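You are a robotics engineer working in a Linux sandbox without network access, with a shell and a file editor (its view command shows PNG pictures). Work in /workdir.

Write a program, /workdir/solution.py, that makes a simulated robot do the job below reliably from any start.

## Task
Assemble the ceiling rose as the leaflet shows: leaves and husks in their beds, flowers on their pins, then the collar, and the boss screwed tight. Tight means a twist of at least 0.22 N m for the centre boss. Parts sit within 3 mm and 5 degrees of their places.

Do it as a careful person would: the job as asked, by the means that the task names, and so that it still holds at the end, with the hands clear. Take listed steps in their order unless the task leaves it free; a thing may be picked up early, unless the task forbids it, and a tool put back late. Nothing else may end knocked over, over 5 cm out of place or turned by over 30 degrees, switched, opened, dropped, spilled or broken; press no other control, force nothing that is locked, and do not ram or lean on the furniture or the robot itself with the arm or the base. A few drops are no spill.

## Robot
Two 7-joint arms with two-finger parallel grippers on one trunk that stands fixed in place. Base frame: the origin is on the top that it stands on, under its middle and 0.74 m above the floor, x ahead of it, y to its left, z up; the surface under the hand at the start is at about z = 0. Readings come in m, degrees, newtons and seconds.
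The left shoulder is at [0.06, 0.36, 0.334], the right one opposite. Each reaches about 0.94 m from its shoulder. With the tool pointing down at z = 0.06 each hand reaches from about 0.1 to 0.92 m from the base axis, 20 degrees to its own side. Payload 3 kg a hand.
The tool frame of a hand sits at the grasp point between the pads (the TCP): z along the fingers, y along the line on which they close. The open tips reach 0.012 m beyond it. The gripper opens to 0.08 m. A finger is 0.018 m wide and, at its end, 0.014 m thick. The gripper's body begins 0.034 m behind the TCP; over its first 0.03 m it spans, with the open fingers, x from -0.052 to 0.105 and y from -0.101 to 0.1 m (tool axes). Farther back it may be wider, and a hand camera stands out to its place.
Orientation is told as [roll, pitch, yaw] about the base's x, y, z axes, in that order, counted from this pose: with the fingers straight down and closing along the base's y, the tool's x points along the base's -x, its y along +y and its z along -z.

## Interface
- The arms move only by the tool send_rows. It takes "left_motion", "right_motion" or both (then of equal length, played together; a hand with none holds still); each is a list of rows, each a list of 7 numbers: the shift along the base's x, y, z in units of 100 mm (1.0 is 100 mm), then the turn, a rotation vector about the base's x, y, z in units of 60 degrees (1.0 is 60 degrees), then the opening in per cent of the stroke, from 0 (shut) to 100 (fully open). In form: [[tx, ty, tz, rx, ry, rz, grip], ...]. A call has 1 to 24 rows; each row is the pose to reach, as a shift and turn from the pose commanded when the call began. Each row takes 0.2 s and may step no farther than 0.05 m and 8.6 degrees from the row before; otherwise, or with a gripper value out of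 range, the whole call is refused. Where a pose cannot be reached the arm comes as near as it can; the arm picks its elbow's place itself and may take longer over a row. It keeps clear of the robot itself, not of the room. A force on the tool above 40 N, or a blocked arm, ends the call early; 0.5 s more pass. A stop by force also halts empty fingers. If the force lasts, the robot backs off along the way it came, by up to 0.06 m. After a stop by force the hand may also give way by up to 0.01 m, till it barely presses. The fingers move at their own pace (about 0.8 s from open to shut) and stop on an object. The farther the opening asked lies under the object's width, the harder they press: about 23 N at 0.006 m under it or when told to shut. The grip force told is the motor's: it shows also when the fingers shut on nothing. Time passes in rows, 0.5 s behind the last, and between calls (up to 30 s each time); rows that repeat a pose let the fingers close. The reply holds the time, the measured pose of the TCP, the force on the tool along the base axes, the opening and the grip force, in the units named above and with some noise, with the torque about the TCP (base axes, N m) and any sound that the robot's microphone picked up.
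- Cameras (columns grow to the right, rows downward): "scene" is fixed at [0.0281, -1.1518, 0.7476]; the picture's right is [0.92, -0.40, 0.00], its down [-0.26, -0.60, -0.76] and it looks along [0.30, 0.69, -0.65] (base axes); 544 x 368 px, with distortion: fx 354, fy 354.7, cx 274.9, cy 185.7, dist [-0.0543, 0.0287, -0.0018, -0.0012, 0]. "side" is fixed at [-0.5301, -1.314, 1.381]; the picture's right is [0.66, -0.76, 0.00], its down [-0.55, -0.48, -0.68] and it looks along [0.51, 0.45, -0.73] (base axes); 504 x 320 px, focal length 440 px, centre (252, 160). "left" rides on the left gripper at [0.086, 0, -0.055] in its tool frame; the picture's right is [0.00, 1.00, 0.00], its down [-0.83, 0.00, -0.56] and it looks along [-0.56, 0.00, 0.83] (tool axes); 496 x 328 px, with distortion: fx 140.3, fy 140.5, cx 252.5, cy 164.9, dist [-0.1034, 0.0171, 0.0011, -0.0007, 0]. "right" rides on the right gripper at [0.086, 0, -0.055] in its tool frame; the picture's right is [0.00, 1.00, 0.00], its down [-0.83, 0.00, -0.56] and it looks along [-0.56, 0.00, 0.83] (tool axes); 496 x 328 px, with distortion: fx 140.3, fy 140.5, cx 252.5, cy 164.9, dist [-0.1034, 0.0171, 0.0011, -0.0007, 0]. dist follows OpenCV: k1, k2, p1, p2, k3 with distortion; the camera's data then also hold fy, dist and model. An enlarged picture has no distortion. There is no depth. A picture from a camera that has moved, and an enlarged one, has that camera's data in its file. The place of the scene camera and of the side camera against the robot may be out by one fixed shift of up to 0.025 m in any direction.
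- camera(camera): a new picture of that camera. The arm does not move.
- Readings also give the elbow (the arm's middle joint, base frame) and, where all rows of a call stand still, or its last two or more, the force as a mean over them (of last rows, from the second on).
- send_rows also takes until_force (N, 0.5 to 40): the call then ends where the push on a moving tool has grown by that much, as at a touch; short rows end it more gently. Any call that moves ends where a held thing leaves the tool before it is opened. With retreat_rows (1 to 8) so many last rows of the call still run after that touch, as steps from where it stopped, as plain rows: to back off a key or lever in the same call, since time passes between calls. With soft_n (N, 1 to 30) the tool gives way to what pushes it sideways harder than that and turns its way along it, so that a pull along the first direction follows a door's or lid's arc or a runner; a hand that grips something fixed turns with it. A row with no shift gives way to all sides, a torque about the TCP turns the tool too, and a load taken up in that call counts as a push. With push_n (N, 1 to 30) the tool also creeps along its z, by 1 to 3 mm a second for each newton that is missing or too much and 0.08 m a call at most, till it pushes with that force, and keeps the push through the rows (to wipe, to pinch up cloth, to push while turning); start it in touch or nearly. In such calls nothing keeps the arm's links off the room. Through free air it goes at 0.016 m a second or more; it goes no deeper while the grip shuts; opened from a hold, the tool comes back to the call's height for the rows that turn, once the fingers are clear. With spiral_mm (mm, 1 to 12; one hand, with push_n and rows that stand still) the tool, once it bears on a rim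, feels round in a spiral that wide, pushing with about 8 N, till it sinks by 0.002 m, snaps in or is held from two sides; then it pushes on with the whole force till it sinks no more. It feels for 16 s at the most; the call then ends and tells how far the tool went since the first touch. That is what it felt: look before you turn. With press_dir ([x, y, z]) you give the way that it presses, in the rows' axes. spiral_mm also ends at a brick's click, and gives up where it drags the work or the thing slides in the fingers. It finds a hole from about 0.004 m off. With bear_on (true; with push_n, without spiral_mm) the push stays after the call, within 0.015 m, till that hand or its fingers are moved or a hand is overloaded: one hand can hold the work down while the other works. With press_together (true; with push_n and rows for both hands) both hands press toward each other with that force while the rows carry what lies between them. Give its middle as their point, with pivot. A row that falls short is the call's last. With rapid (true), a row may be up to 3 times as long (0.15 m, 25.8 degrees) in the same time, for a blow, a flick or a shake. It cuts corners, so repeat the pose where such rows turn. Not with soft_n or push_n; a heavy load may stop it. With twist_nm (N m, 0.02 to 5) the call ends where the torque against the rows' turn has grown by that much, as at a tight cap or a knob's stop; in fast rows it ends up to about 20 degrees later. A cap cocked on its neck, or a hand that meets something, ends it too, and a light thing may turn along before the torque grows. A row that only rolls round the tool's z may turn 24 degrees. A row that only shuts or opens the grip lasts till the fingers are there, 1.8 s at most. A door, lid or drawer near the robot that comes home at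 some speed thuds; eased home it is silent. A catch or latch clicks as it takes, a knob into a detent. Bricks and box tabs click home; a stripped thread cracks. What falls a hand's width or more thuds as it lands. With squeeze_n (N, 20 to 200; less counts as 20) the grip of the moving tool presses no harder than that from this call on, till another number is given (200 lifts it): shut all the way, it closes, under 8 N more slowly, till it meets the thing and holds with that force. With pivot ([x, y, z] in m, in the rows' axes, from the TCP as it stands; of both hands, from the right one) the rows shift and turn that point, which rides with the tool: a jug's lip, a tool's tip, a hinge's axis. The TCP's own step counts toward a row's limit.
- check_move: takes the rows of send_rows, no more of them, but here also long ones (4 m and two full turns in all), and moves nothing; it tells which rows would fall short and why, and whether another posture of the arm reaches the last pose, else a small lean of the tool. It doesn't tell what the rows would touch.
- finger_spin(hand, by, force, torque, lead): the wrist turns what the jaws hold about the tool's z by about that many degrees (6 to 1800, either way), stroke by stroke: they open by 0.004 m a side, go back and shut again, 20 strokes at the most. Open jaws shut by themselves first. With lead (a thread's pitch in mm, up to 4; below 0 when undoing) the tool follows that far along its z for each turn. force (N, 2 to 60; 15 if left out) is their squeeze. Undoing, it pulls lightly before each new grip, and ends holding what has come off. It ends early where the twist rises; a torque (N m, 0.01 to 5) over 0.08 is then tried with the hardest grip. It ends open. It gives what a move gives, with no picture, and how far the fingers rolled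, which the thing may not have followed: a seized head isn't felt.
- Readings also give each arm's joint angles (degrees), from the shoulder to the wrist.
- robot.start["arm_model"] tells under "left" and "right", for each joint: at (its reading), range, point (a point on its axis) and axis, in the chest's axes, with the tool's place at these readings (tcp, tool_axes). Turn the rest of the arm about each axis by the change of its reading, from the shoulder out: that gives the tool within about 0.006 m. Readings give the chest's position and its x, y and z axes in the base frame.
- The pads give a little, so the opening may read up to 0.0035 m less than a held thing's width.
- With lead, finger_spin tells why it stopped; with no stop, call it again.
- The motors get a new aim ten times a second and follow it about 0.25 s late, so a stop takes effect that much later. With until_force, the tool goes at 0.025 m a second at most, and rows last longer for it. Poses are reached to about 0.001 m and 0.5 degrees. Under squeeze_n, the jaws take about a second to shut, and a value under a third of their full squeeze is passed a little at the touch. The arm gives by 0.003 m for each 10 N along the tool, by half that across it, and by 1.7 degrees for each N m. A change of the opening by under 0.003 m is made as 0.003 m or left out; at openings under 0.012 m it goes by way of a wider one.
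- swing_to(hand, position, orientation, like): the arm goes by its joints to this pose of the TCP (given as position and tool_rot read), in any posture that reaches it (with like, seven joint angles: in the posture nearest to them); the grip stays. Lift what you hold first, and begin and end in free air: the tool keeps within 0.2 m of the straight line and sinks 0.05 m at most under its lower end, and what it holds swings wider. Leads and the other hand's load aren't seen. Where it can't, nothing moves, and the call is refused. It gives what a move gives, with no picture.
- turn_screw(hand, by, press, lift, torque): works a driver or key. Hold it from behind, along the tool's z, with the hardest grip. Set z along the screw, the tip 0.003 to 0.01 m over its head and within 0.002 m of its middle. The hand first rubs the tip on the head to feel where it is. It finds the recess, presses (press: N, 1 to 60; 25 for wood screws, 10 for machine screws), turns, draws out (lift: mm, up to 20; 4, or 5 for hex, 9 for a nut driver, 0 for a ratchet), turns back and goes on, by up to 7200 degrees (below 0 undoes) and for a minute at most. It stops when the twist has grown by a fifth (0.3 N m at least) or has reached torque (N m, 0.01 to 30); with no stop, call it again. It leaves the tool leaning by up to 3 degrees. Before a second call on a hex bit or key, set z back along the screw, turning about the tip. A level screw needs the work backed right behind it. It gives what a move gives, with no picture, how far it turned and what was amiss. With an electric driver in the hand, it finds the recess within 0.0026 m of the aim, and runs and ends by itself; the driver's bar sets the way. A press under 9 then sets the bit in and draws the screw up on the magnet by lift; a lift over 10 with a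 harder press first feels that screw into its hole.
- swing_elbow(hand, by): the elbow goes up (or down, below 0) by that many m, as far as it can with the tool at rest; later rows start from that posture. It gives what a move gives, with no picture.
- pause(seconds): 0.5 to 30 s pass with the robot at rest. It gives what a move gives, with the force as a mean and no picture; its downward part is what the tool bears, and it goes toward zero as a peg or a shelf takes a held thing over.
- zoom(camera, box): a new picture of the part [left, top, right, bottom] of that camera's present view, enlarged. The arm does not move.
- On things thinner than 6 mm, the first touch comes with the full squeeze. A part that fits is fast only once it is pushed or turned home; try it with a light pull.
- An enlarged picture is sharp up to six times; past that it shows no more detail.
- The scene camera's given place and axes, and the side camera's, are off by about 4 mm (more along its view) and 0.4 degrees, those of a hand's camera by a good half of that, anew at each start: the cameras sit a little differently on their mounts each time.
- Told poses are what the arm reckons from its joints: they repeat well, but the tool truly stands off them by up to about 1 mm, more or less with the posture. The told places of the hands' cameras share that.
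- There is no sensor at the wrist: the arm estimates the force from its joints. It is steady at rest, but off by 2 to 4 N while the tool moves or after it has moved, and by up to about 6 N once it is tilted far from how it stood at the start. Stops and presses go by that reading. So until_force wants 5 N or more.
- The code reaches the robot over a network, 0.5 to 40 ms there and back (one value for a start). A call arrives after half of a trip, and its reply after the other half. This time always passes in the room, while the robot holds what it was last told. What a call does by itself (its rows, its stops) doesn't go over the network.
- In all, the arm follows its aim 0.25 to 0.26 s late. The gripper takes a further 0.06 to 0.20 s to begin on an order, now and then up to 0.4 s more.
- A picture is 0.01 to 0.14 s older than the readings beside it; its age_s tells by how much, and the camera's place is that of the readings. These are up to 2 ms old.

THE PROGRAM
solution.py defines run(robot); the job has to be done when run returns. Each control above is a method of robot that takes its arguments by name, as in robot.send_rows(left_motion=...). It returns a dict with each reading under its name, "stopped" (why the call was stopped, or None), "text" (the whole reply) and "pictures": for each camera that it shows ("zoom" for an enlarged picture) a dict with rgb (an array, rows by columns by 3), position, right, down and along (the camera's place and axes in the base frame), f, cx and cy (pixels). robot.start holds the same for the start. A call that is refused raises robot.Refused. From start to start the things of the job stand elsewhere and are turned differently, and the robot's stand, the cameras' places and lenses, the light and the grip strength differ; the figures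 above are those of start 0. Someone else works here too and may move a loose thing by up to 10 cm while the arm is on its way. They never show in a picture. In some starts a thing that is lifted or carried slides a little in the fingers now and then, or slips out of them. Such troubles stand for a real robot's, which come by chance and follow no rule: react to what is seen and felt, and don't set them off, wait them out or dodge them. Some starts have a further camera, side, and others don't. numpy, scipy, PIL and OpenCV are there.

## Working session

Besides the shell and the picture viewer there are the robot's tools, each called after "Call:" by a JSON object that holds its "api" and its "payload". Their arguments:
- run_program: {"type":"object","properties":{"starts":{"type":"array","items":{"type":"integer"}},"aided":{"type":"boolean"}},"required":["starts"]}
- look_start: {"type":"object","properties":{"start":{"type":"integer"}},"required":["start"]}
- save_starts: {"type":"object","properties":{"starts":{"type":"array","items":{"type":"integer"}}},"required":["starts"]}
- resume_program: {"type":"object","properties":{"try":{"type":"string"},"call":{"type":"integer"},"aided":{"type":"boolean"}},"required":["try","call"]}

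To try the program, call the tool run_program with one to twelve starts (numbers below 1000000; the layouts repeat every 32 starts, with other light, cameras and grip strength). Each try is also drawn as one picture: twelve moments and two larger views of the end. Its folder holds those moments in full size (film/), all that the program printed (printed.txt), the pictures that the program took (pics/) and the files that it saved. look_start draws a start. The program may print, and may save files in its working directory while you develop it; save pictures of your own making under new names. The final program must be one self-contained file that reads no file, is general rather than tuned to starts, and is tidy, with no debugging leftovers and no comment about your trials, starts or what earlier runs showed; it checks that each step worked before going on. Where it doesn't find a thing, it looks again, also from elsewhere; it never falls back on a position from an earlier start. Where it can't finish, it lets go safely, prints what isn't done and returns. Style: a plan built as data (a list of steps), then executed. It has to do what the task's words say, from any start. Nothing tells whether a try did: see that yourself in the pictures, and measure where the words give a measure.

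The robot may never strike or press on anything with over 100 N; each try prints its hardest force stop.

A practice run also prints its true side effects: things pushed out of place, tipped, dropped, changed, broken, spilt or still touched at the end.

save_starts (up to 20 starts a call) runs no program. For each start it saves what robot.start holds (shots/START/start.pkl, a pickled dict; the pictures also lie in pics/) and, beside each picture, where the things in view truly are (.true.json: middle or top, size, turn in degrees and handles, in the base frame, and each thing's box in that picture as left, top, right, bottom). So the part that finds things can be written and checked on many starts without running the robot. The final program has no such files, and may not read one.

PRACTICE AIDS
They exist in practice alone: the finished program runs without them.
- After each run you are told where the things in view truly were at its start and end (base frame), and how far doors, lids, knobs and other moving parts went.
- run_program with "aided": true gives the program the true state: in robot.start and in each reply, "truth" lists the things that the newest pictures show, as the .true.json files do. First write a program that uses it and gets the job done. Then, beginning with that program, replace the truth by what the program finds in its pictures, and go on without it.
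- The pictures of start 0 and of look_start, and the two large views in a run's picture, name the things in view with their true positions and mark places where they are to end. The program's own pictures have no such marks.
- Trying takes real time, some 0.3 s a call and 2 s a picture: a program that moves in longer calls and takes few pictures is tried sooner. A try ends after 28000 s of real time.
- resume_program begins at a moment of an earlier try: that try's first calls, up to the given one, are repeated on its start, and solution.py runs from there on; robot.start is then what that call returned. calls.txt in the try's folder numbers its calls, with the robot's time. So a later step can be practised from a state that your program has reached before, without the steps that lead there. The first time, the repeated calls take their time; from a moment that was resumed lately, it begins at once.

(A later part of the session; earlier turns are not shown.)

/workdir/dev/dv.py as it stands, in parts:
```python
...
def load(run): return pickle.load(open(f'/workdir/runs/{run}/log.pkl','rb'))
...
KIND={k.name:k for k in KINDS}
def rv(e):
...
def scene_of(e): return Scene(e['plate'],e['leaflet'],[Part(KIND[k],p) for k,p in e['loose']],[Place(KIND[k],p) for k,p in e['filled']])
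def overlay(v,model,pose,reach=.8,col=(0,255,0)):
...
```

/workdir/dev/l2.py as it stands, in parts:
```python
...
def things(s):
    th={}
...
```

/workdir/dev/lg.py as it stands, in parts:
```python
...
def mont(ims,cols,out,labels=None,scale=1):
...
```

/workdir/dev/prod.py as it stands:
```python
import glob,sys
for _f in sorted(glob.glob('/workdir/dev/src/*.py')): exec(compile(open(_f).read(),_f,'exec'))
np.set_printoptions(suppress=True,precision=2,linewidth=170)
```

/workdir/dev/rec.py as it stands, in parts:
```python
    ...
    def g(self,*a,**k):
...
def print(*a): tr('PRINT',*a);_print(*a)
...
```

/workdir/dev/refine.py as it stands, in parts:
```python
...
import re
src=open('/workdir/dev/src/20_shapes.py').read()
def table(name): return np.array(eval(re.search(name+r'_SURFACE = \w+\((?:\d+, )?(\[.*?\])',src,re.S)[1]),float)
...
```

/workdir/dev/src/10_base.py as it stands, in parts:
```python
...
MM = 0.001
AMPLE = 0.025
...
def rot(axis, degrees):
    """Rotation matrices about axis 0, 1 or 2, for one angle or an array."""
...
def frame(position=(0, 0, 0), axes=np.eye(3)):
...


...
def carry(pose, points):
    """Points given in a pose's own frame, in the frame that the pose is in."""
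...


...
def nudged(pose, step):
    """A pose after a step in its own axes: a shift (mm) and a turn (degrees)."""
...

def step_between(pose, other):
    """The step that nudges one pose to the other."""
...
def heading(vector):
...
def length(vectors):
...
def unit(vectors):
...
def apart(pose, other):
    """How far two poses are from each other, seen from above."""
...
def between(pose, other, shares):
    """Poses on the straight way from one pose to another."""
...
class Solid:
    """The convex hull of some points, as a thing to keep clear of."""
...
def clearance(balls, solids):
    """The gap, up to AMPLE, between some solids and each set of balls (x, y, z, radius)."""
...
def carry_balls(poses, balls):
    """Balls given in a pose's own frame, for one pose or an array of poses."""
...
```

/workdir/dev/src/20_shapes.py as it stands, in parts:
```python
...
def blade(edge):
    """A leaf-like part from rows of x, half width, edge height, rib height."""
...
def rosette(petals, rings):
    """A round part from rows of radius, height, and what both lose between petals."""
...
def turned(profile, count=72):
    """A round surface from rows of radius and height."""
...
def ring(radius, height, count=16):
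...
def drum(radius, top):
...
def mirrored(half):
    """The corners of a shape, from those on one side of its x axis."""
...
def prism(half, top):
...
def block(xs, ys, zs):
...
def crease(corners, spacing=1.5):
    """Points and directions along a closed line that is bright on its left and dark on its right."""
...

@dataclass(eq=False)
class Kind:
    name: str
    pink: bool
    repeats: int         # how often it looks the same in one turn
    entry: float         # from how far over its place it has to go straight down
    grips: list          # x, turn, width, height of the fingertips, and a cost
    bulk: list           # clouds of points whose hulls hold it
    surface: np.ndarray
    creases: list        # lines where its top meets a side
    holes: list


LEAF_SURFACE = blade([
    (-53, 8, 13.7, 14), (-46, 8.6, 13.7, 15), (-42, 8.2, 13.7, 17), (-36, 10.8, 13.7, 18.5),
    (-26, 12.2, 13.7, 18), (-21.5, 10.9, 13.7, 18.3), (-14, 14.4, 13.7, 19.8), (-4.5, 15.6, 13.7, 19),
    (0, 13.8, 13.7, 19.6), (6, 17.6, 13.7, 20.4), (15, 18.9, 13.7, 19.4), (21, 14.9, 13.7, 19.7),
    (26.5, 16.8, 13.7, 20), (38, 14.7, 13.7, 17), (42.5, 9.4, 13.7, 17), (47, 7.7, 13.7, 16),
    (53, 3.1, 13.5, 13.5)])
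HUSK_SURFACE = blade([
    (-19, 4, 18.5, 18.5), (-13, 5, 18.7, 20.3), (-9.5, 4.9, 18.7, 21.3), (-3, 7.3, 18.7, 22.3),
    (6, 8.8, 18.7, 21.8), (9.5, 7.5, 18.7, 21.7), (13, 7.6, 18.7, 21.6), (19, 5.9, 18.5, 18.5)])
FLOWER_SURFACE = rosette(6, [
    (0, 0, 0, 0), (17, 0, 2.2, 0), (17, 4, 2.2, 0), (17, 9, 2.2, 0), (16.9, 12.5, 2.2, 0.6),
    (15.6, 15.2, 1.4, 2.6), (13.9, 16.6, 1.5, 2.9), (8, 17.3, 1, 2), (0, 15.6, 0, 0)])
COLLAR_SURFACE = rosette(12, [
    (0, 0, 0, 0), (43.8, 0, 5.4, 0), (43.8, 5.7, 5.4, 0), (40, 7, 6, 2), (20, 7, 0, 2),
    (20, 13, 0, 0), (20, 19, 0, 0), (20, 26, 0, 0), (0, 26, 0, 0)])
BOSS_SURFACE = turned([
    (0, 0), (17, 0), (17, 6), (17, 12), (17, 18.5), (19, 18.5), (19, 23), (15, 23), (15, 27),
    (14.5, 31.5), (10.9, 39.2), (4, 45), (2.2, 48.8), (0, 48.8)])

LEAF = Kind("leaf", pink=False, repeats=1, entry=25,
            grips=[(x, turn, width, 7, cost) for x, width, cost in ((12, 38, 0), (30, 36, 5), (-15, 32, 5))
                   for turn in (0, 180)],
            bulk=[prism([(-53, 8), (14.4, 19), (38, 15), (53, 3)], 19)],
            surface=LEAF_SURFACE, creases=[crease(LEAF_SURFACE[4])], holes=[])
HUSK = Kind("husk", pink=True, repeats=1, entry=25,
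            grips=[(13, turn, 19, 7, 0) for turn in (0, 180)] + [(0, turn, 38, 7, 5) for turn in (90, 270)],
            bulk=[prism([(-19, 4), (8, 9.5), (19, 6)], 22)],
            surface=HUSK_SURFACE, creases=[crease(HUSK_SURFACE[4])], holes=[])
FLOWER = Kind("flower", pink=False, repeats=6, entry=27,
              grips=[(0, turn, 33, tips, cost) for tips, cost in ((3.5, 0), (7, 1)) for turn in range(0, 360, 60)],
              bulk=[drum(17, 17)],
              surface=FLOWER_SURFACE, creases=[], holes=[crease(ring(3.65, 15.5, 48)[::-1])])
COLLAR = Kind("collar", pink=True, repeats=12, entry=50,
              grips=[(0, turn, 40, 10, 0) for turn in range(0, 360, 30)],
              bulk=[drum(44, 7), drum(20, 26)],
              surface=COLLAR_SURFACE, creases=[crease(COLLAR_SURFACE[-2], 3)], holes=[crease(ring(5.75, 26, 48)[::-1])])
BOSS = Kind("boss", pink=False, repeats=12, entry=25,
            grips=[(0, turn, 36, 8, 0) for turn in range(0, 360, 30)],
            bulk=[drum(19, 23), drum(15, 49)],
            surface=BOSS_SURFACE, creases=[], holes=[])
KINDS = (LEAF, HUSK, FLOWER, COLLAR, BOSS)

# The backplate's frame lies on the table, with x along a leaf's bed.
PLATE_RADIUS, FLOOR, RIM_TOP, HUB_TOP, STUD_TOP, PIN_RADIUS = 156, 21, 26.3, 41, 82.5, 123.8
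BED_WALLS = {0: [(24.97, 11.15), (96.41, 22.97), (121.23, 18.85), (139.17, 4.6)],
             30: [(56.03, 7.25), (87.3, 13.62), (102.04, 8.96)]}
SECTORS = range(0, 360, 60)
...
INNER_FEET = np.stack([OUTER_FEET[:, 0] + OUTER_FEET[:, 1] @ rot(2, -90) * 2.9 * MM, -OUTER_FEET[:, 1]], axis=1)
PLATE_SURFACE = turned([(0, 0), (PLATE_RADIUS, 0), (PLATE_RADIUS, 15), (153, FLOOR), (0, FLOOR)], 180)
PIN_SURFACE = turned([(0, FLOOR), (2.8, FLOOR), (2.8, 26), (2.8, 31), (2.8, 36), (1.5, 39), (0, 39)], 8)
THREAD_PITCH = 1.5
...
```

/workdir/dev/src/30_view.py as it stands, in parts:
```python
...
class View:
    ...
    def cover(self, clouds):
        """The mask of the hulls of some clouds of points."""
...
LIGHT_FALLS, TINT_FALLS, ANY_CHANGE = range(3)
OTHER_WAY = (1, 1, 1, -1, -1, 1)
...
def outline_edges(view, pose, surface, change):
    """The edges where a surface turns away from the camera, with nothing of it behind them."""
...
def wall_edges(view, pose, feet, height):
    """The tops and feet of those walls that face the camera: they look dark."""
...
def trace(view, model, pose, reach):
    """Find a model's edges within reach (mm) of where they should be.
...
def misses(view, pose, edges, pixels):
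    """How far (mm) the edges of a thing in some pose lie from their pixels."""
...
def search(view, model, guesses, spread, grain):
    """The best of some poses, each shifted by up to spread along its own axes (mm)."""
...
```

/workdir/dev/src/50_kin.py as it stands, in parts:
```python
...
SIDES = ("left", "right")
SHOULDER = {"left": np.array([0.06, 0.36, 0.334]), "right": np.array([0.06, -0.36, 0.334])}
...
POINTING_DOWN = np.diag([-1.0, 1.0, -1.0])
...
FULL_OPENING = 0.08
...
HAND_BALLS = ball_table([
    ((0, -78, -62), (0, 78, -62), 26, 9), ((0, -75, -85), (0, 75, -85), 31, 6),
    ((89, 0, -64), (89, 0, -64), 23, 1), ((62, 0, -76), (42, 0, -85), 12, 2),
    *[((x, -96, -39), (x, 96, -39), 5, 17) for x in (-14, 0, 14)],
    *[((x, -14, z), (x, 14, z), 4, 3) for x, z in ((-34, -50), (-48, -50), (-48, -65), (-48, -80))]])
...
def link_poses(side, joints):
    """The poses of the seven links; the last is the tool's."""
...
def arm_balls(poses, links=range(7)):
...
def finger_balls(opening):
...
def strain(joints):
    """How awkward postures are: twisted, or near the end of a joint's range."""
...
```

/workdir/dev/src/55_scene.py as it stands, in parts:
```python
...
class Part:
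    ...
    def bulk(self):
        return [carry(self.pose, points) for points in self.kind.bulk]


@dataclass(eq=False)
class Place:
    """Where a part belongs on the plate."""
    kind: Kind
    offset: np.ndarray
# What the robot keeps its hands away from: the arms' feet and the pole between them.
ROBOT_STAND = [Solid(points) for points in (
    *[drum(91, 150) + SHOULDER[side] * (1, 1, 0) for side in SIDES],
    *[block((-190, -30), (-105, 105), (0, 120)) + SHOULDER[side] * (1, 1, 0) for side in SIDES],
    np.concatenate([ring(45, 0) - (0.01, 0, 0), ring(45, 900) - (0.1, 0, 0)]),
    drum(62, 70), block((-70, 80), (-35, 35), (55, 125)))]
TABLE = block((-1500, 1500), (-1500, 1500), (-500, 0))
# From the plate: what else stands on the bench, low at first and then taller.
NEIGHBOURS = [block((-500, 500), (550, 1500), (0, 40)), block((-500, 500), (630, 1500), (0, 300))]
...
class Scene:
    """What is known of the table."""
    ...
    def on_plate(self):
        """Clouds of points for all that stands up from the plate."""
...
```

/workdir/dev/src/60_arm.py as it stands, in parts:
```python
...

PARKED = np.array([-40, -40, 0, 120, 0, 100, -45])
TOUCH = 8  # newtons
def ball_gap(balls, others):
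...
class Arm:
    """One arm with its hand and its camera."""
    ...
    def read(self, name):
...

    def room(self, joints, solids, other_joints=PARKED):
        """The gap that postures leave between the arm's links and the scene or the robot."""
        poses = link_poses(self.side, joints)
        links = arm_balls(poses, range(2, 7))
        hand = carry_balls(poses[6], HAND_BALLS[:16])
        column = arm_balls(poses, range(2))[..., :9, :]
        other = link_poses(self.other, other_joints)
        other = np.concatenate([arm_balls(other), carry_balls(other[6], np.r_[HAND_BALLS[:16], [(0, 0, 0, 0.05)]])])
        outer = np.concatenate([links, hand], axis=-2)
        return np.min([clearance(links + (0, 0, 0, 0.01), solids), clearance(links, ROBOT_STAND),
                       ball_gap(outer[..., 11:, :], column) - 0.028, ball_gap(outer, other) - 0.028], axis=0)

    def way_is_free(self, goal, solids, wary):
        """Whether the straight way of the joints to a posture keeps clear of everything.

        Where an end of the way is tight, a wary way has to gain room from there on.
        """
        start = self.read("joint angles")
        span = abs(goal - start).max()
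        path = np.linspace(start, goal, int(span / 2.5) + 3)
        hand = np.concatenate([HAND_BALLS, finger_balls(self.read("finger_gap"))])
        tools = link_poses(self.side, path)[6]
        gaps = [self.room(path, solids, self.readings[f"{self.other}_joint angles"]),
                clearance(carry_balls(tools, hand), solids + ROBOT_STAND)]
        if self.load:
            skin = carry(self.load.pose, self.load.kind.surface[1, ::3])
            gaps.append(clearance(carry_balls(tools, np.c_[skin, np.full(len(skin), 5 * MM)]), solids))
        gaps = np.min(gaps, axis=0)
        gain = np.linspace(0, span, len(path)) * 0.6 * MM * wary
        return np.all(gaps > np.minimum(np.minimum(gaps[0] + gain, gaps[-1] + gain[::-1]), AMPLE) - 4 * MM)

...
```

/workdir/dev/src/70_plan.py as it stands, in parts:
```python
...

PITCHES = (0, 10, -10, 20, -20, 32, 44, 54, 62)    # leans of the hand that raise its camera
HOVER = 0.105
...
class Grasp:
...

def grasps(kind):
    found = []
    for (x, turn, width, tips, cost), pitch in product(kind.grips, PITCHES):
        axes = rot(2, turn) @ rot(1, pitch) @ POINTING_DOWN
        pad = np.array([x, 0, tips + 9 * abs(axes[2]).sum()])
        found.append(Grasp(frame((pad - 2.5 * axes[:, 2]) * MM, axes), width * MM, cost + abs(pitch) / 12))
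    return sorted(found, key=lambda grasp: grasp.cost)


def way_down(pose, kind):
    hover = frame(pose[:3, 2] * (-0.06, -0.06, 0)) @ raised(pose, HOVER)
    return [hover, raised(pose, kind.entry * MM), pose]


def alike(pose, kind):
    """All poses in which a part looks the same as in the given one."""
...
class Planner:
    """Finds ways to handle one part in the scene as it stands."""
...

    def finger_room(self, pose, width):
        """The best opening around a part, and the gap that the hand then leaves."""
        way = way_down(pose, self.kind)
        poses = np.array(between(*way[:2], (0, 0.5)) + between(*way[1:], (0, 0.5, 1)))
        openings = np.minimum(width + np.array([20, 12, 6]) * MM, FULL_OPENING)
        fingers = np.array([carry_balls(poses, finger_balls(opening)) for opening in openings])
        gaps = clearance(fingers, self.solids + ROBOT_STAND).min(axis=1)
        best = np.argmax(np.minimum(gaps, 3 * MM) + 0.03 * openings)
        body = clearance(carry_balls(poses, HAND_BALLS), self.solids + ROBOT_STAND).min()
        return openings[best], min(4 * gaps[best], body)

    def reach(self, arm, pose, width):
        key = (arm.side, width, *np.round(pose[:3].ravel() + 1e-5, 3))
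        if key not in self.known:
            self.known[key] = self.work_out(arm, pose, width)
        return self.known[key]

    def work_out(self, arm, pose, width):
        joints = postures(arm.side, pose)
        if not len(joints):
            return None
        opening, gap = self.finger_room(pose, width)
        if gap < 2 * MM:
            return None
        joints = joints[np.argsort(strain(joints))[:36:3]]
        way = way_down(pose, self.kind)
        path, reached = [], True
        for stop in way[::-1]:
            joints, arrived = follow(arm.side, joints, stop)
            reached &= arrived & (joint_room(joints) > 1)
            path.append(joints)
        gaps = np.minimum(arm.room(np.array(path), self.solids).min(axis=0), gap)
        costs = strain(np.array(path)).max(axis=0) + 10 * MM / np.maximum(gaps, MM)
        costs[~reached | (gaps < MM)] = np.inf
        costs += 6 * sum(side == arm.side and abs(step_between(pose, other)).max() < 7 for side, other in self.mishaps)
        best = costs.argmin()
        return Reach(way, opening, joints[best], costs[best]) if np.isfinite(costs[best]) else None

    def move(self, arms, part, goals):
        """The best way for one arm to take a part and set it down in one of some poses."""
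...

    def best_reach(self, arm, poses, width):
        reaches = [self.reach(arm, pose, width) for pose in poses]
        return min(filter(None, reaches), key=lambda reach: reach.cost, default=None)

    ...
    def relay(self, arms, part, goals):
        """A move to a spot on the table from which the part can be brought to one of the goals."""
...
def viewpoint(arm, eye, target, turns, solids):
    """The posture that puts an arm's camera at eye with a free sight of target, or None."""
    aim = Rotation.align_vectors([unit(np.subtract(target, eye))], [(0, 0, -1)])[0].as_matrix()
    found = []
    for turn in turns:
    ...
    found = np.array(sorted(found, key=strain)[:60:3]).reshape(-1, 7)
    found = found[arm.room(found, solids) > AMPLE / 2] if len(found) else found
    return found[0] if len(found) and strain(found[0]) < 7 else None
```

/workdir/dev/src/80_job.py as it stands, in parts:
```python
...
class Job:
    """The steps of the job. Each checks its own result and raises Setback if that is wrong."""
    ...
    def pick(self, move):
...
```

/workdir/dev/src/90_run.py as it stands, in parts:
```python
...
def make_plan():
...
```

View /workdir/view/a.png

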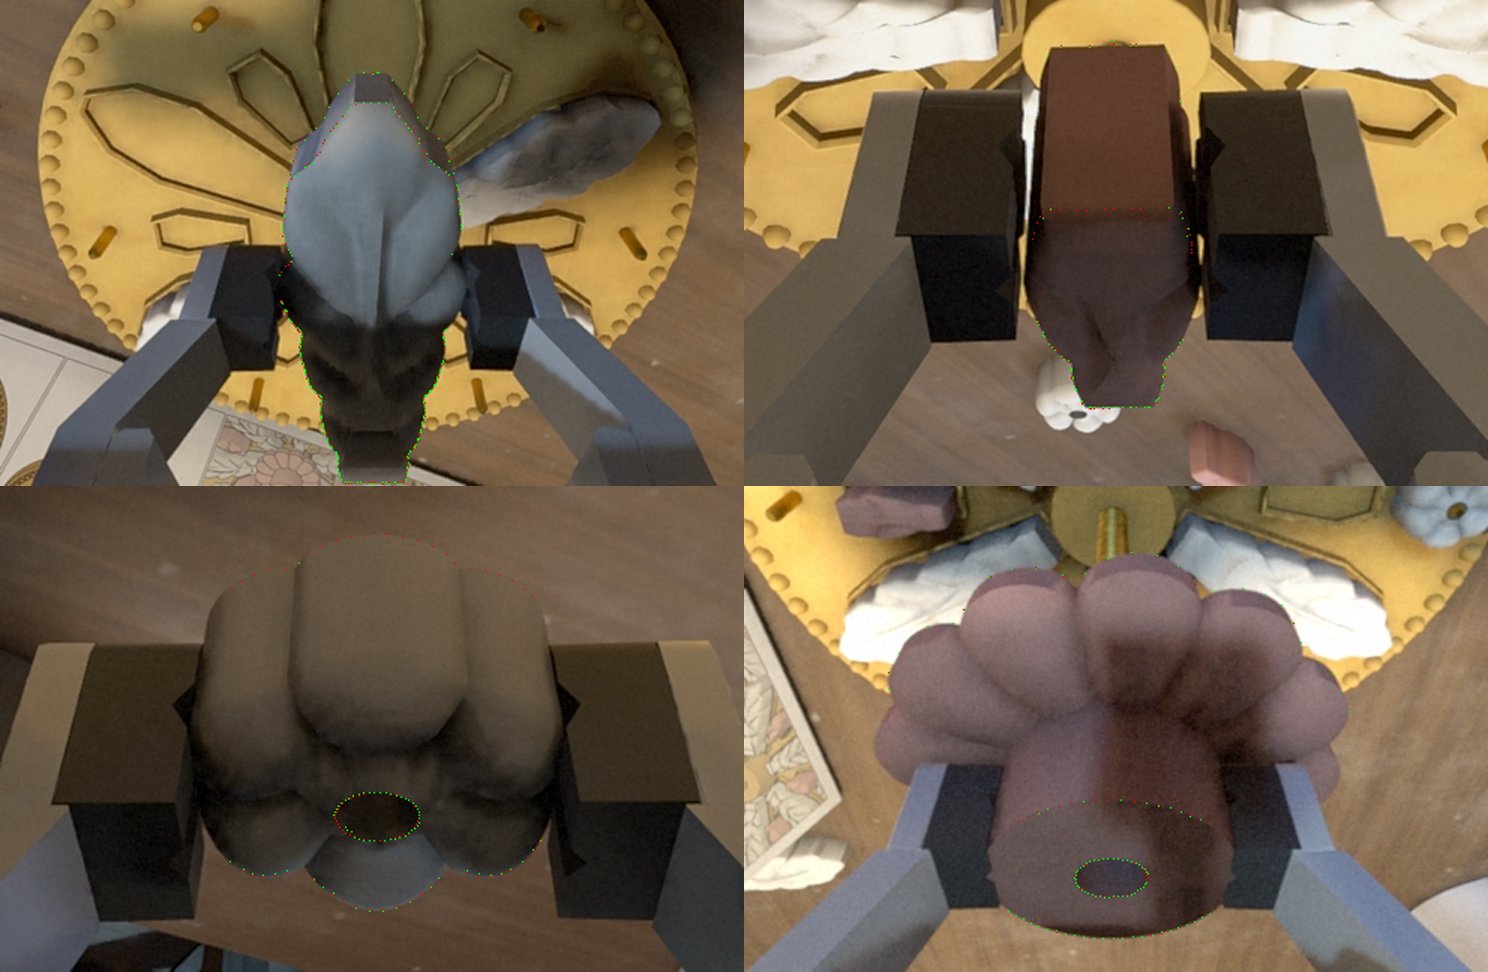

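```bash
cd /workdir/dev; export OMP_NUM_THREADS=1; python - <<'E'
import re
p='/workdir/dev/src/20_shapes.py';s=open(p).read()
a=s.index('LEAF_SURFACE = blade');b=s.index('BOSS_SURFACE = turned')
s=s[:a]+'''LEAF_SURFACE = blade([
    (-52.8, 7.9, 13.4, 13.7), (-46, 8.7, 13.4, 15), (-41.5, 8.2, 13.5, 17), (-36, 10.5, 13.5, 18.3),
    (-25.7, 12.1, 13.4, 18), (-21, 11.2, 13.4, 18.3), (-15, 14, 13.6, 19.8), (-5.3, 15.5, 13.4, 19),
    (0.4, 14.2, 13.6, 19.6), (5.5, 17.4, 13.5, 20.4), (15.1, 18.8, 13.6, 19.4), (20.7, 15, 13.7, 19.7),
    (26.5, 16.6, 13.7, 20), (37.7, 14.8, 13.4, 17), (42.1, 9.6, 13.3, 17), (47.1, 7.4, 13.5, 16),
    (52.8, 3, 13.3, 13.3)])
HUSK_SURFACE = blade([
    (-18.9, 3.9, 18.4, 18.4), (-13.4, 5, 18.4, 20.3), (-9.4, 4.9, 18.5, 21.3), (-3.5, 7, 18.7, 22.3),
    (5.9, 8.7, 18.8, 21.8), (10, 7.5, 18.7, 21.7), (13.5, 7.4, 18.8, 21.6), (18.9, 6.1, 18.9, 18.9)])
FLOWER_SURFACE = rosette(6, [
    (0, 0, 0, 0), (16.9, 0, 2.2, 0), (16.9, 4, 2.2, 0), (16.9, 9, 2.2, 0), (16.8, 12.2, 1.9, 0.5),
    (15.7, 14.6, 1.1, 2.7), (13.9, 16.2, 1.5, 2.8), (7.9, 17, 1, 2.1), (0, 15.6, 0, 0)])
COLLAR_SURFACE = rosette(12, [
    (0, 0, 0, 0), (43.6, 0, 5.4, 0), (43.6, 5.7, 5.4, 0), (40, 7, 6, 2), (20, 7, 0, 2),
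    (20, 13, 0, 0), (20, 19, 0, 0), (19.9, 26, 0, 0), (0, 26, 0, 0)])
'''+s[b:]
s=s.replace("ring(3.65, 15.5, 48)","ring(3.5, 15.8, 48)").replace("ring(5.75, 26, 48)","ring(5.65, 26, 48)")
open(p,'w').write(s)
E
cat > refplate.py <<'E'
from vt import *
x0=np.array([*np.ravel(BED_WALLS[0]),*np.ravel(BED_WALLS[30]),RIM_TOP-FLOOR,2.9,2.8,156,15,153,PIN_RADIUS,2.8,36,1.5,39.]);sd=np.full(len(x0),.5)
def build(x):
    W={0:x[:8].reshape(4,2),30:x[8:14].reshape(3,2)};h,th,hi,R,z,r,PR,pr,pz,pt,pz2=x[14:]
    def cr(c,c0): return np.array([(p,unit(b-a)) for a,b,a0,b0 in zip(c,np.roll(c,-1,0),c0,np.roll(c0,-1,0)) for p in np.linspace(a,b,int(length(b0-a0)/MM/4)+3)[1:-1]])
    O=np.concatenate([cr(mirrored([(a,b,FLOOR) for a,b in w]),mirrored([(a,b,FLOOR) for a,b in BED_WALLS[t]])) for t,w in W.items()]);O=np.concatenate([O@rot(2,s).T if 0 else np.concatenate([O[:n0]@rot(2,s).T,O[n0:]@rot(2,s+30).T]) for s in SECTORS])
    I=np.stack([O[:,0]+O[:,1]@rot(2,-90)*th*MM,-O[:,1]],1);PS=turned([(0,0),(R,0),(R,z),(r,FLOOR),(0,FLOOR)],180)
    PN=[turned([(0,FLOOR),(pr,FLOOR),(pr,26),(pr,31),(pr,pz),(pt,pz2),(0,pz2)],8)+p for p in ring(PR,0,12)[1::2]]
    return [(partial(lambda O,h,v,p:wall_edges(v,p,O,h),O,h),np.r_[O[:,0],O[:,0]+(0,0,h*MM)],1),(partial(lambda O,h,v,p:wall_edges(v,p,O,h),I,hi),np.r_[I[:,0],I[:,0]+(0,0,hi*MM)],1),
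      (lambda v,p:outline_edges(v,p,PS,TINT_FALLS)*OTHER_WAY,PS.reshape(-1,3),2),(lambda v,p:np.concatenate([outline_edges(v,p,s,ANY_CHANGE) for s in PN]),np.reshape(PN,(-1,3)),2)]
n0=len(crease(mirrored([(a,b,FLOOR) for a,b in BED_WALLS[0]]),4))
V=[]
for run in sys.argv[1:]:
    L=load(run);seen=set()
    for i,e in enumerate(L[:-1]):
        if 'note_plate' in e['tag'] and (len(e['filled']),e['side']) not in seen:
            seen.add((len(e['filled']),e['side']));v=rv(e);v.hidden|=v.cover(scene_of(e).on_plate()+[carry(e['tool']@e['load'][1],b) for b in KIND[e['load'][0]].bulk]);V.append(dict(v=v,p=L[i+1]['plate'],p0=e['plate'],n=f'{run[:3]}:{i}{e["side"][0]}'))
V=V[::len(V)//30+1];x=x0.copy();n=len(x)
for it in range(5):
    B=build(x);Js=[build(x+1e-4*k) for k in np.eye(n)];Js=[np.array([(b[c][1]-B[c][1])/1e-4 for b in Js]) for c in range(4)]
    N=n+6*len(V);H=np.zeros((N,N));g=np.zeros(N);H[range(n),range(n)]=sd**-2.;g[:n]=(x-x0)/sd**2;st=[]
    for j,o in enumerate(V):
        v,p=o['v'],o['p'];ix=np.r_[:n,n+6*j:n+6*j+6];st.append([])
        for (m,P,k),J in zip(B,Js):
            ed,px,sh=trace(v,m,p,1);r=misses(v,p,ed,px);st[-1]+=[np.median(r) if len(r) else 0,sh]
            if not len(r): continue
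            D=J[:,np.argsort(length(ed[:,None,:3]-P[None]),1)[:,:k]].mean(2)
            Jm=np.array([(misses(v,p,np.c_[ed[:,:3]+d*.01,ed[:,3:]],px)-r)/.01 for d in D]+[(misses(v,nudged(p,s*.01),ed,px)-r)/.01 for s in np.eye(6)])
            w=3/(1+(r/.3)**2);H[np.ix_(ix,ix)]+=Jm*w@Jm.T;g[ix]+=Jm@(w*r)
        k=np.array((9,9,.7,.1,.1,9))**-2.;H[ix[-6:],ix[-6:]]+=k;g[ix[-6:]]+=k*step_between(o['p0'],p)
    d=-np.linalg.solve(H,g);x+=d[:n]
    for j,o in enumerate(V): o['p']=nudged(o['p'],d[n+6*j:n+6*j+6])
    if it in(0,4): print(np.mean(st,0))
print(x0,'\n',x-x0)
for o in V: print(o['n'],o['p'][:3,3]/MM,heading(o['p'][:,0]).round(2),end='; ')
ims=[]
for o in V[-4:-2]:
    for m,_,_ in build(x): overlay(o['v'],m,o['p'])
    ims.append(o['v'].rgb)
mont(ims,2,'a',None,1.6)
E
python refplate.py 010_start27 012_start27
```

```text
[ 0.07  0.87  0.06  0.85 -0.12  0.77 -0.05  0.64]
[ 0.06  0.87  0.03  0.85 -0.03  0.79 -0.02  0.83]
[ 24.97  11.15  96.41  22.97 121.23  18.85 139.17   4.6   56.03   7.25  87.3   13.62 102.04   8.96   5.3    2.9    2.8  156.    15.   153.   123.8    2.8   36.     1.5
  39.  ] 
 [ 0.33  0.15 -0.35 -0.03  0.19 -0.15 -0.35  0.21  0.12 -0.07 -0.08 -0.13 -0.24 -0.16  0.04 -0.07  0.09  0.04  0.28 -0.38 -0.79  0.15  0.23  0.07 -0.03]
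010:24l [354.74 -14.47  -0.19] -29.98; 010:29r [355.17 -14.91  -0.16] -29.81; 010:34r [355.21 -14.72  -0.05] -29.84; 010:42l [355.33 -14.11  -0.32] -29.93; 010:47l [355.34 -14.05  -0.17] -29.99; 012:9l [355.35 -14.08  -0.14] -29.95; 012:23l [354.88 -14.26   0.07] -29.9; 012:32l [354.65 -14.58  -0.27] -30.03; 012:37l [354.91 -15.05  -0.24] -30.01; 012:54r [355.53 -14.59  -0.06] -29.79; 012:67l [355.61 -14.48  -0.09] -30.03; 012:111l [355.24 -14.66   0.09] -30.14; 012:116l [354.7  -14.84   0.17] -29.97; 012:121r [355.32 -14.47  -0.03] -29.78; 012:126r [355.3  -14.97  -0.18] -29.77; 
```

```bash
cd /workdir/dev; export OMP_NUM_THREADS=1; cat > /tmp/a.py <<'E'
import sys,re;sys.path.insert(0,'/workdir/dev')
from dv import *
O=load('007_start29');R_=[]
for h,qs,Ps,R,t in O:
    m=re.search(r'\(row (\d+): ([^;]*); short by ([\d.]+)',t)
    if not m or 'body' not in m[2] or int(m[1])==1 or abs(Ps[-1,1])<.15 or Ps[0,2]>.02: continue
    k=int(m[1])-1;P=frame(Ps[k-1]-(.06,-.36,0),R)
    f=carry_balls(P,finger_balls(.048));hb=carry_balls(P,HAND_BALLS);a=length(f[:,:2])-f[:,3];b=length(hb[:,:2])-hb[:,3]
    R_.append((round(heading(P[:2,3])),h[0],int(length(P[:2,3])/MM),round(np.degrees(np.arcsin(R[2,0]))),int(a.min()/MM),int(b.min()/MM),int(b.argmin()),int(hb[b.argmin(),2]/MM)))
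print(*[' '.join(map(str,r))+';' for r in sorted(R_)])
E
python /tmp/a.py
```

```text
-113 r 148 58 121 135 15 124; -113 r 167 54 134 144 52 49; -107 r 135 46 110 100 15 123; -106 r 148 35 115 101 15 118; -105 r 154 52 123 121 15 123; -103 r 115 47 105 79 15 123; -101 r 154 48 123 120 15 123; -97 r 128 42 112 81 15 120; -95 r 135 40 109 89 15 121; -91 r 109 64 88 103 15 123; -89 r 135 44 106 96 15 122; -88 r 102 59 86 88 15 124; -88 r 109 56 80 89 15 124; -88 r 128 44 115 85 15 122; -86 r 154 41 118 112 52 53; -84 r 135 46 103 102 15 123; -82 r 122 36 89 93 15 117; -81 r 135 38 111 85 15 120; -81 r 135 40 124 85 15 121; -78 r 122 58 87 103 15 124; -78 r 141 37 107 98 15 119; -75 r 96 61 78 85 15 123; -73 r 128 42 101 86 15 122; -69 r 115 50 102 84 15 124; -68 r 128 43 116 85 15 122; -66 r 102 64 70 89 15 122; -65 r 128 41 95 88 15 121; -65 r 128 46 101 90 15 123; -61 r 89 65 74 85 15 122; -59 r 115 51 99 86 15 124; -59 r 135 41 122 87 15 121; -57 r 102 60 87 91 15 122; -56 r 109 56 95 88 15 124; -53 r 109 56 94 89 15 124; -53 r 122 48 108 87 15 124; -48 r 122 63 85 99 68 29; -47 r 115 59 80 91 15 123; -42 r 141 37 117 90 15 119; -42 r 141 37 126 86 15 119; -19 r 115 60 90 110 15 122; -18 l 208 -13 157 103 9 76; -17 r 115 61 85 103 15 123; -17 r 141 39 115 94 15 120; -15 r 115 55 101 93 15 124; -14 r 122 50 99 101 15 123; -14 r 128 48 96 96 15 123; -13 l 193 -19 149 96 9 103; -12 l 216 20 168 111 14 99; -10 r 115 58 92 98 15 124; -9 r 109 59 92 95 15 124; -8 r 109 60 84 95 15 123; -8 r 135 41 101 95 15 121; -5 r 141 44 114 101 15 122; -3 r 122 51 108 96 15 122; -2 l 193 17 153 104 14 108; -2 r 148 39 136 96 15 120; 0 r 102 64 92 98 15 123; 1 r 115 58 99 100 15 124; 2 r 122 53 95 97 15 124; 3 r 135 46 111 96 15 123; 6 r 122 54 91 98 15 124; 6 r 141 41 116 97 15 121; 9 r 115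 58 94 100 15 124; 9 r 148 40 125 100 15 121; 10 r 102 64 91 98 15 122; 17 r 128 49 116 95 15 124; 18 l 153 6 131 101 14 119; 19 r 115 60 94 103 15 123; 23 l 200 -17 154 104 52 65; 25 l 200 17 154 104 34 65; 33 l 200 0 152 102 14 100; 38 l 177 0 141 104 14 100; 39 l 146 -9 137 102 74 73; 41 r 135 45 104 98 15 123; 42 l 193 0 150 105 14 100; 42 r 122 59 94 104 15 124; 42 r 141 43 129 96 15 122; 43 r 154 50 116 101 68 30; 45 r 141 41 128 96 15 121; 48 r 122 55 109 100 15 124; 49 l 177 0 143 108 14 100; 50 r 148 39 128 97 15 120; 51 r 128 59 94 112 15 124; 51 r 167 36 132 102 15 115; 52 r 109 64 82 102 15 123; 53 l 153 0 124 95 9 100; 53 l 177 19 150 99 15 104; 57 r 141 38 122 103 15 117; 59 l 146 -15 136 108 74 77; 62 l 177 17 138 98 68 71; 62 r 135 48 117 100 15 123; 67 r 109 64 80 102 15 122; 68 r 180 61 146 157 68 46; 72 r 102 63 90 95 15 123; 76 l 177 0 143 108 14 100; 86 l 169 19 144 100 15 104; 88 l 208 0 200 96 15 79;
```

```bash
cd /workdir/dev; export OMP_NUM_THREADS=1; cat > ed.py <<'E'
def sub(f,*pairs):
    p='/workdir/dev/'+(f if f.endswith('.py') else 'src/'+f+'.py');s=open(p).read()
    for a,b in zip(pairs[::2],pairs[1::2]):
        if isinstance(a,tuple):
            i=s.index(a[0]);j=s.index(a[1],i+1) if a[1] else len(s);s=s[:i]+b+s[j:]
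        else:
            assert s.count(a)==1,(s.count(a),a);s=s.replace(a,b)
    open(p,'w').write(s)
E
python - <<'E'
from ed import sub
sub('20_shapes',"41, 82.5, 123.8","41, 82.5, 123","(PLATE_RADIUS, 15), (153, FLOOR)","(PLATE_RADIUS, 15.3), (152.6, FLOOR)",
"(2.8, FLOOR), (2.8, 26), (2.8, 31), (2.8, 36), (1.5, 39)","(3, FLOOR), (3, 26), (3, 31), (3, 36), (1.5, 39)",
("LEAF = Kind(","KINDS = "),'''LEAF = Kind("leaf", pink=False, repeats=1, entry=25,
            grips=[(14, turn, 0, 38, 7, 0) for turn in (0, 180)],
            bulk=[prism([(-53, 8), (14.4, 19), (38, 15), (53, 3)], 19)],
            surface=LEAF_SURFACE, creases=[crease(LEAF_SURFACE[4])], holes=[])
HUSK = Kind("husk", pink=True, repeats=1, entry=25,
            grips=[(x, turn, 0, 19, 7, cost) for x, cost in ((10, 0), (13, 1)) for turn in (0, 180)]
            + [(0, turn, 0, 38, 10, 3) for turn in (90, 270)],
            bulk=[prism([(-19, 4), (8, 9.5), (19, 6)], 22)],
            surface=HUSK_SURFACE, creases=[crease(HUSK_SURFACE[4])], holes=[])
FLOWER = Kind("flower", pink=False, repeats=6, entry=25,
              grips=[(0, turn, back, 33, tips, cost + turn % 60 / 30) for turn in range(0, 360, 30)
                     for back, tips, cost in ((0, 3.5, 0), (0, 7, 1), (3, 10, 3))],
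              bulk=[drum(17, 17)],
              surface=FLOWER_SURFACE, creases=[], holes=[crease(ring(3.5, 15.8, 48)[::-1])])
COLLAR = Kind("collar", pink=True, repeats=12, entry=50,
              grips=[(0, turn, 0, 39, 10, 0) for turn in range(0, 360, 30)],
              bulk=[drum(44, 7), drum(20, 26)],
              surface=COLLAR_SURFACE, creases=[crease(COLLAR_SURFACE[-2], 3)],
              holes=[crease(ring(5.65, 26, 48)[::-1])])
BOSS = Kind("boss", pink=False, repeats=12, entry=20,
            grips=[(0, turn, 0, 37, 9, 0) for turn in range(0, 360, 30)],
            bulk=[drum(19, 23), drum(15, 49)],
            surface=BOSS_SURFACE, creases=[], holes=[])
''',"# x, turn, width, height of the fingertips, and a cost","# x, turn, setback, width, height of the fingertips, and a cost")
sub('55_scene',("ROBOT_STAND = ","TABLE = "),'''ROBOT_STAND = [Solid(points) for points in (
    *[drum(90, 150) + SHOULDER[side] * (1, 1, 0) for side in SIDES],
    *[block((-190, -30), (-105, 105), (0, 120)) + SHOULDER[side] * (1, 1, 0) for side in SIDES],
    *[block((-190, 15), (-105, 105), (0, 25)) + SHOULDER[side] * (1, 1, 0) for side in SIDES],
    np.concatenate([block((-60, 0), (-25, 25), (110,)), block((-200, -100), (-25, 25), (900,))]),
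    drum(56, 70), block((-70, 80), (-29, 29), (55, 118)))]
''','''        return [carry(self.pose, points) for points in self.kind.bulk]
''','''        return [carry(self.pose, points) for points in self.kind.bulk]

    def skin(self):
        """Balls along the part's foot."""
        points = carry(self.pose, self.kind.surface[1, ::3])
        return np.c_[points, np.full(len(points), 3 * MM)]
''')
sub('60_arm',"PARKED = np.array([-40, -40, 0, 120, 0, 100, -45])","PARKED = np.array([10, -55, 0, 125, 0, 110, -45])",
("    def room(","    def way_is_free"),'''    def room(self, joints, solids, other_joints=PARKED):
        """The gaps that postures leave between the arm and the scene, and to the rest of the robot."""
        poses = link_poses(self.side, joints)
        links = arm_balls(poses, range(2, 7))
        outer = np.concatenate([links, carry_balls(poses[6], HAND_BALLS)], axis=-2)
        column = arm_balls(poses, range(2))[..., :9, :]
        other = link_poses(self.other, other_joints)
        other = np.concatenate([arm_balls(other), carry_balls(other[6], np.r_[HAND_BALLS[:16], [(0, 0, 0, 0.05)]])])
        return clearance(links + (0, 0, 0, 0.01), solids), np.min([
            clearance(outer, ROBOT_STAND), ball_gap(outer[..., 11:36, :], column) - 0.012,
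            ball_gap(outer[..., :36, :], other) - 0.018], axis=0)

''',"gaps = [self.room(path,","gaps = [*self.room(path,",
"""            skin = carry(self.load.pose, self.load.kind.surface[1, ::3])
            gaps.append(clearance(carry_balls(tools, np.c_[skin, np.full(len(skin), 5 * MM)]), solids))
""","""            gaps.append(clearance(carry_balls(tools, self.load.skin()), solids + ROBOT_STAND))
""")
sub('70_plan',"PITCHES = (0, 10, -10, 20, -20, 32, 44, 54, 62) ","PITCHES = (0, 10, -10, 20, -20, 30, -30, 42, 52, 60) ",
("def grasps(","def way_down"),'''@dataclass
class Shove:
    arm: Arm
    part: Part
    start: Reach
    end: np.ndarray
    cost: float


def hand_pose(turn, pitch, tips, setback=0):
    """The tool's pose with its pads over the origin and their lowest corners at some height (mm)."""
    axes = rot(2, turn) @ rot(1, pitch) @ POINTING_DOWN
    pad = rot(2, turn) @ (setback, 0, tips + 9 * abs(axes[2]).sum())
    return frame((pad - 2.5 * axes[:, 2]) * MM, axes)


def grasps(kind):
    found = [Grasp(frame((x * MM, 0, 0)) @ hand_pose(turn, pitch, tips, setback * np.sign(pitch)),
                   width * MM, cost + abs(pitch) / 12)
             for (x, turn, setback, width, tips, cost), pitch in product(kind.grips, PITCHES)]
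    return sorted(found, key=lambda grasp: grasp.cost)


''',
("    def finger_room","    def reach"),'''    def finger_room(self, pose, width):
        """The best opening around a part (none for no width), and the gap that the hand then leaves."""
        way = way_down(pose, self.kind)
        poses = np.array(between(*way[:2], (0, 0.5)) + between(*way[1:], (0, 0.5, 1)))
        openings = np.minimum(width + np.array([20, 12, 6]) * MM, FULL_OPENING) * (width > 0)
        fingers = np.array([carry_balls(poses, finger_balls(opening)) for opening in openings])
        gaps = np.minimum(clearance(fingers, self.solids), clearance(fingers, ROBOT_STAND) + 4 * MM).min(axis=1)
        best = np.argmax(np.minimum(gaps, 3 * MM) + 0.03 * openings)
        return openings[best], min(4 * gaps[best], clearance(carry_balls(poses, HAND_BALLS), self.solids).min())

''',
("        gaps = np.minimum(arm.room","        best = costs.argmin()"),'''        gaps, own_gaps = np.min(arm.room(np.array(path), self.solids), axis=1)
        gaps = np.minimum(gaps, gap)
        costs = (strain(np.array(path)).max(axis=0) + 10 * MM / np.maximum(gaps, MM)
                 + np.maximum(18 - own_gaps / MM, 0) / 2)
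        costs[~reached | (gaps < MM) | (own_gaps < 0)] = np.inf
        for side, other in self.mishaps:
            costs += (side == arm.side) * 12 / (1 + (length(step_between(pose, other)) / 15) ** 2)
''',
"    def best_reach(",'''    def can_take(self, arms, pose):
        """Whether a hand can take the part with ease in some pose."""
        reaches = (self.reach(arm, pose @ grasp.pose, grasp.width)
                   for grasp, arm in product(grasps(self.kind)[:100], arms))
        return any(reach and reach.cost < 9 for reach in reaches)

    def shove(self, arms, part):
        """The best way to push a part, with shut fingers, to where a hand can take it."""
        found = []
        for bearing in range(0, 360, 30):
            for distance in (0.02, 0.04, 0.06, 0.09):
                moved = Part(self.kind, frame(rot(2, bearing)[:, 0] * distance) @ part.pose)
                if clearance(moved.skin() + (0, 0, 8 * MM, 0), self.solids + ROBOT_STAND) < 0:
                    break
                if self.can_take(arms, moved.pose):
                    found += self.shoves_along(arms, part, bearing, distance)
                    break
        return min(found, key=lambda shove: shove.cost, default=None)

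    def shoves_along(self, arms, part, bearing, distance):
        along, own = rot(2, bearing)[:, 0], [Solid(points) for points in part.bulk()]
        for turn, pitch in product(range(0, 360, 30), PITCHES):
            pose = frame(part.pose[:3, 3]) @ hand_pose(bearing + turn, pitch, min(self.kind.grips[-1][4], 6 + pitch / 15))
            poses = np.array([frame(-along * back * MM) @ pose for back in range(0, 100, 2)])
            free = clearance(carry_balls(poses, np.concatenate([HAND_BALLS, finger_balls(0)])), own) > 3 * MM
            pose = poses[free.argmax()]
            end = frame(along * (distance + 4 * MM)) @ pose
            for arm in arms:
                start = self.reach(arm, pose, 0)
                finish = start and self.reach(arm, end, 0)
                if finish:
                    cost = start.cost + finish.cost + abs(pitch) / 12 + 4 * (turn % 90 > 0) + 50 * distance
                    yield Shove(arm, part, start, end, cost)

    def best_reach(''',
"found = found[arm.room(found, solids) > AMPLE / 2] if len(found) else found","found = found[np.min(arm.room(found, solids), axis=0) > 0.02] if len(found) else found")
E
cat > plantest.py <<'E'
import os,time;os.chdir('/workdir')
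from prod import *
from l2 import things
KN={'long plaster leaf':LEAF,'small plaster husk':HUSK,'plaster flower':FLOWER}
def places(): return [s.details[0] for s in make_plan() if s.action is Job.fit_part]
def scene(s):
    T=things(s);sc=Scene();P=lambda t:frame((*t['centre'][:2],0),rot(2,t['yaw']))
    sc.plate=P([t for t in T if 'backplate' in t['name']][0]);sc.loose=[Part(KN[t['name']],P(t)) for t in T if t['name'] in KN]
    sc.leaflet=frame(sc.plate[:3,3]+(.245 if s in (6,18,29) else .178,0,0));return sc
pitch=lambda p:f'{np.degrees(np.arcsin(p[2,0])):.0f}'
def simulate(sc,arms):
    out=[]
    for pl in places():
        goals=alike(sc.plate@pl.offset,pl.kind)
        for _ in range(4):
            ps=sorted([p for p in sc.loose if p.kind is pl.kind],key=lambda p:apart(p.pose,goals[0]))
            if not ps: break
            p=ps[0];PL=Planner(sc,p,[]);m=PL.move(arms,p,goals);at=f'{p.kind.name[0]}{(p.pose[:2,3]/MM).astype(int)}'
            if m and m.cost<16:
                sc.loose.remove(p);out+=[f"{p.kind.name[0]}{m.arm.side[0]}{pitch(m.grasp.pose)}:{m.cost:.0f}"]*(int(m.cost)>12);break
            r=PL.relay(arms,p,goals)
            if m and (not r or _>1 or PL.move(arms,Part(p.kind,r.goal),goals).cost>m.cost-3): sc.loose.remove(p);out+=[f"{at}{m.arm.side[0]}{pitch(m.grasp.pose)}:{m.cost:.0f}!"];break
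            if r: p.pose=r.goal;out+=[f"R{at}{r.arm.side[0]}{pitch(r.grasp.pose)}:{r.pick.cost:.0f}" if r.pick.cost>8 else 'R'];continue
            if not any(PL.reach(a,goals[0]@g.pose,g.width) for a in arms for g in grasps(p.kind)): out+=['NOPUT'+p.kind.name+str((goals[0][:2,3]/MM).astype(int))];sc.loose.remove(p);break
            h=PL.shove(arms,p)
            if not h: out+=['NOPICK'+at];sc.loose.remove(p);break
            d=(h.end-h.start.way[-1])[:3,3];p.pose=frame(d-unit(d)*4*MM)@p.pose;out+=[f"S{at}{h.arm.side[0]}{pitch(h.end)}:{h.start.cost:.0f}"]
        sc.filled.append(pl)
    return ' '.join(out)
if __name__=='__main__':
  arms=[Arm(None,s,{}) for s in SIDES]
  for s in map(int,sys.argv[1:]):
    t=time.time();print(s,simulate(scene(s),arms),f'{time.time()-t:.0f}s',flush=True)
E
(timeout 560 python plantest.py $(seq 0 2 30) > /tmp/p0.txt 2>&1 &  timeout 560 python plantest.py $(seq 1 2 31) > /tmp/p1.txt 2>&1; wait); cat /tmp/p0.txt /tmp/p1.txt | sort -n
```

```text
0 ll10:16 Sh[ 677 -727]r60:5 fr42:15 20s
1 NOPICKh[ 559 -616] hr42:15 13s
2 R R 8s
3 lr10:13 R NOPICKf[ 571 -153] 14s
4 R 12s
5 R 6s
6 R R R 12s
7 NOPICKh[ 674 -616] R 23s
8 Sl[183 455]l52:2 Rl[217 475]l52:8 R 29s
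9  9s
10 R R R hr30:16 fr42:14 18s
11 R R 18s
12 Sh[56 60]r60:6 37s
13  4s
14 h[ 444 -794]r30:16! fr42:14 18s
15 R R NOPICKh[544 -37] 15s
16 NOPICKh[ 655 -478] 19s
17 hl42:14 hr42:13 4s
18 Sl[124  74]r-10:1 Rl[123  34]l42:10 R R R fr42:15 54s
19 R 4s
20  3s
21 Rf[ 163 -414]l-30:11 8s
22 hr42:13 4s
23 R 6s
24 R Rf[ 171 -361]l-30:10 13s
25 lr30:14 Sh[ 99 -36]l52:2 Rh[ 21 -81]l-10:8 37s
26 Sl[228 357]r-20:1 R 31s
27 R 10s
28  11s
29 R hr42:14 R R fr42:15 24s
30 R 8s
31 R NOPICKh[640 -72] hr42:14 16s
```

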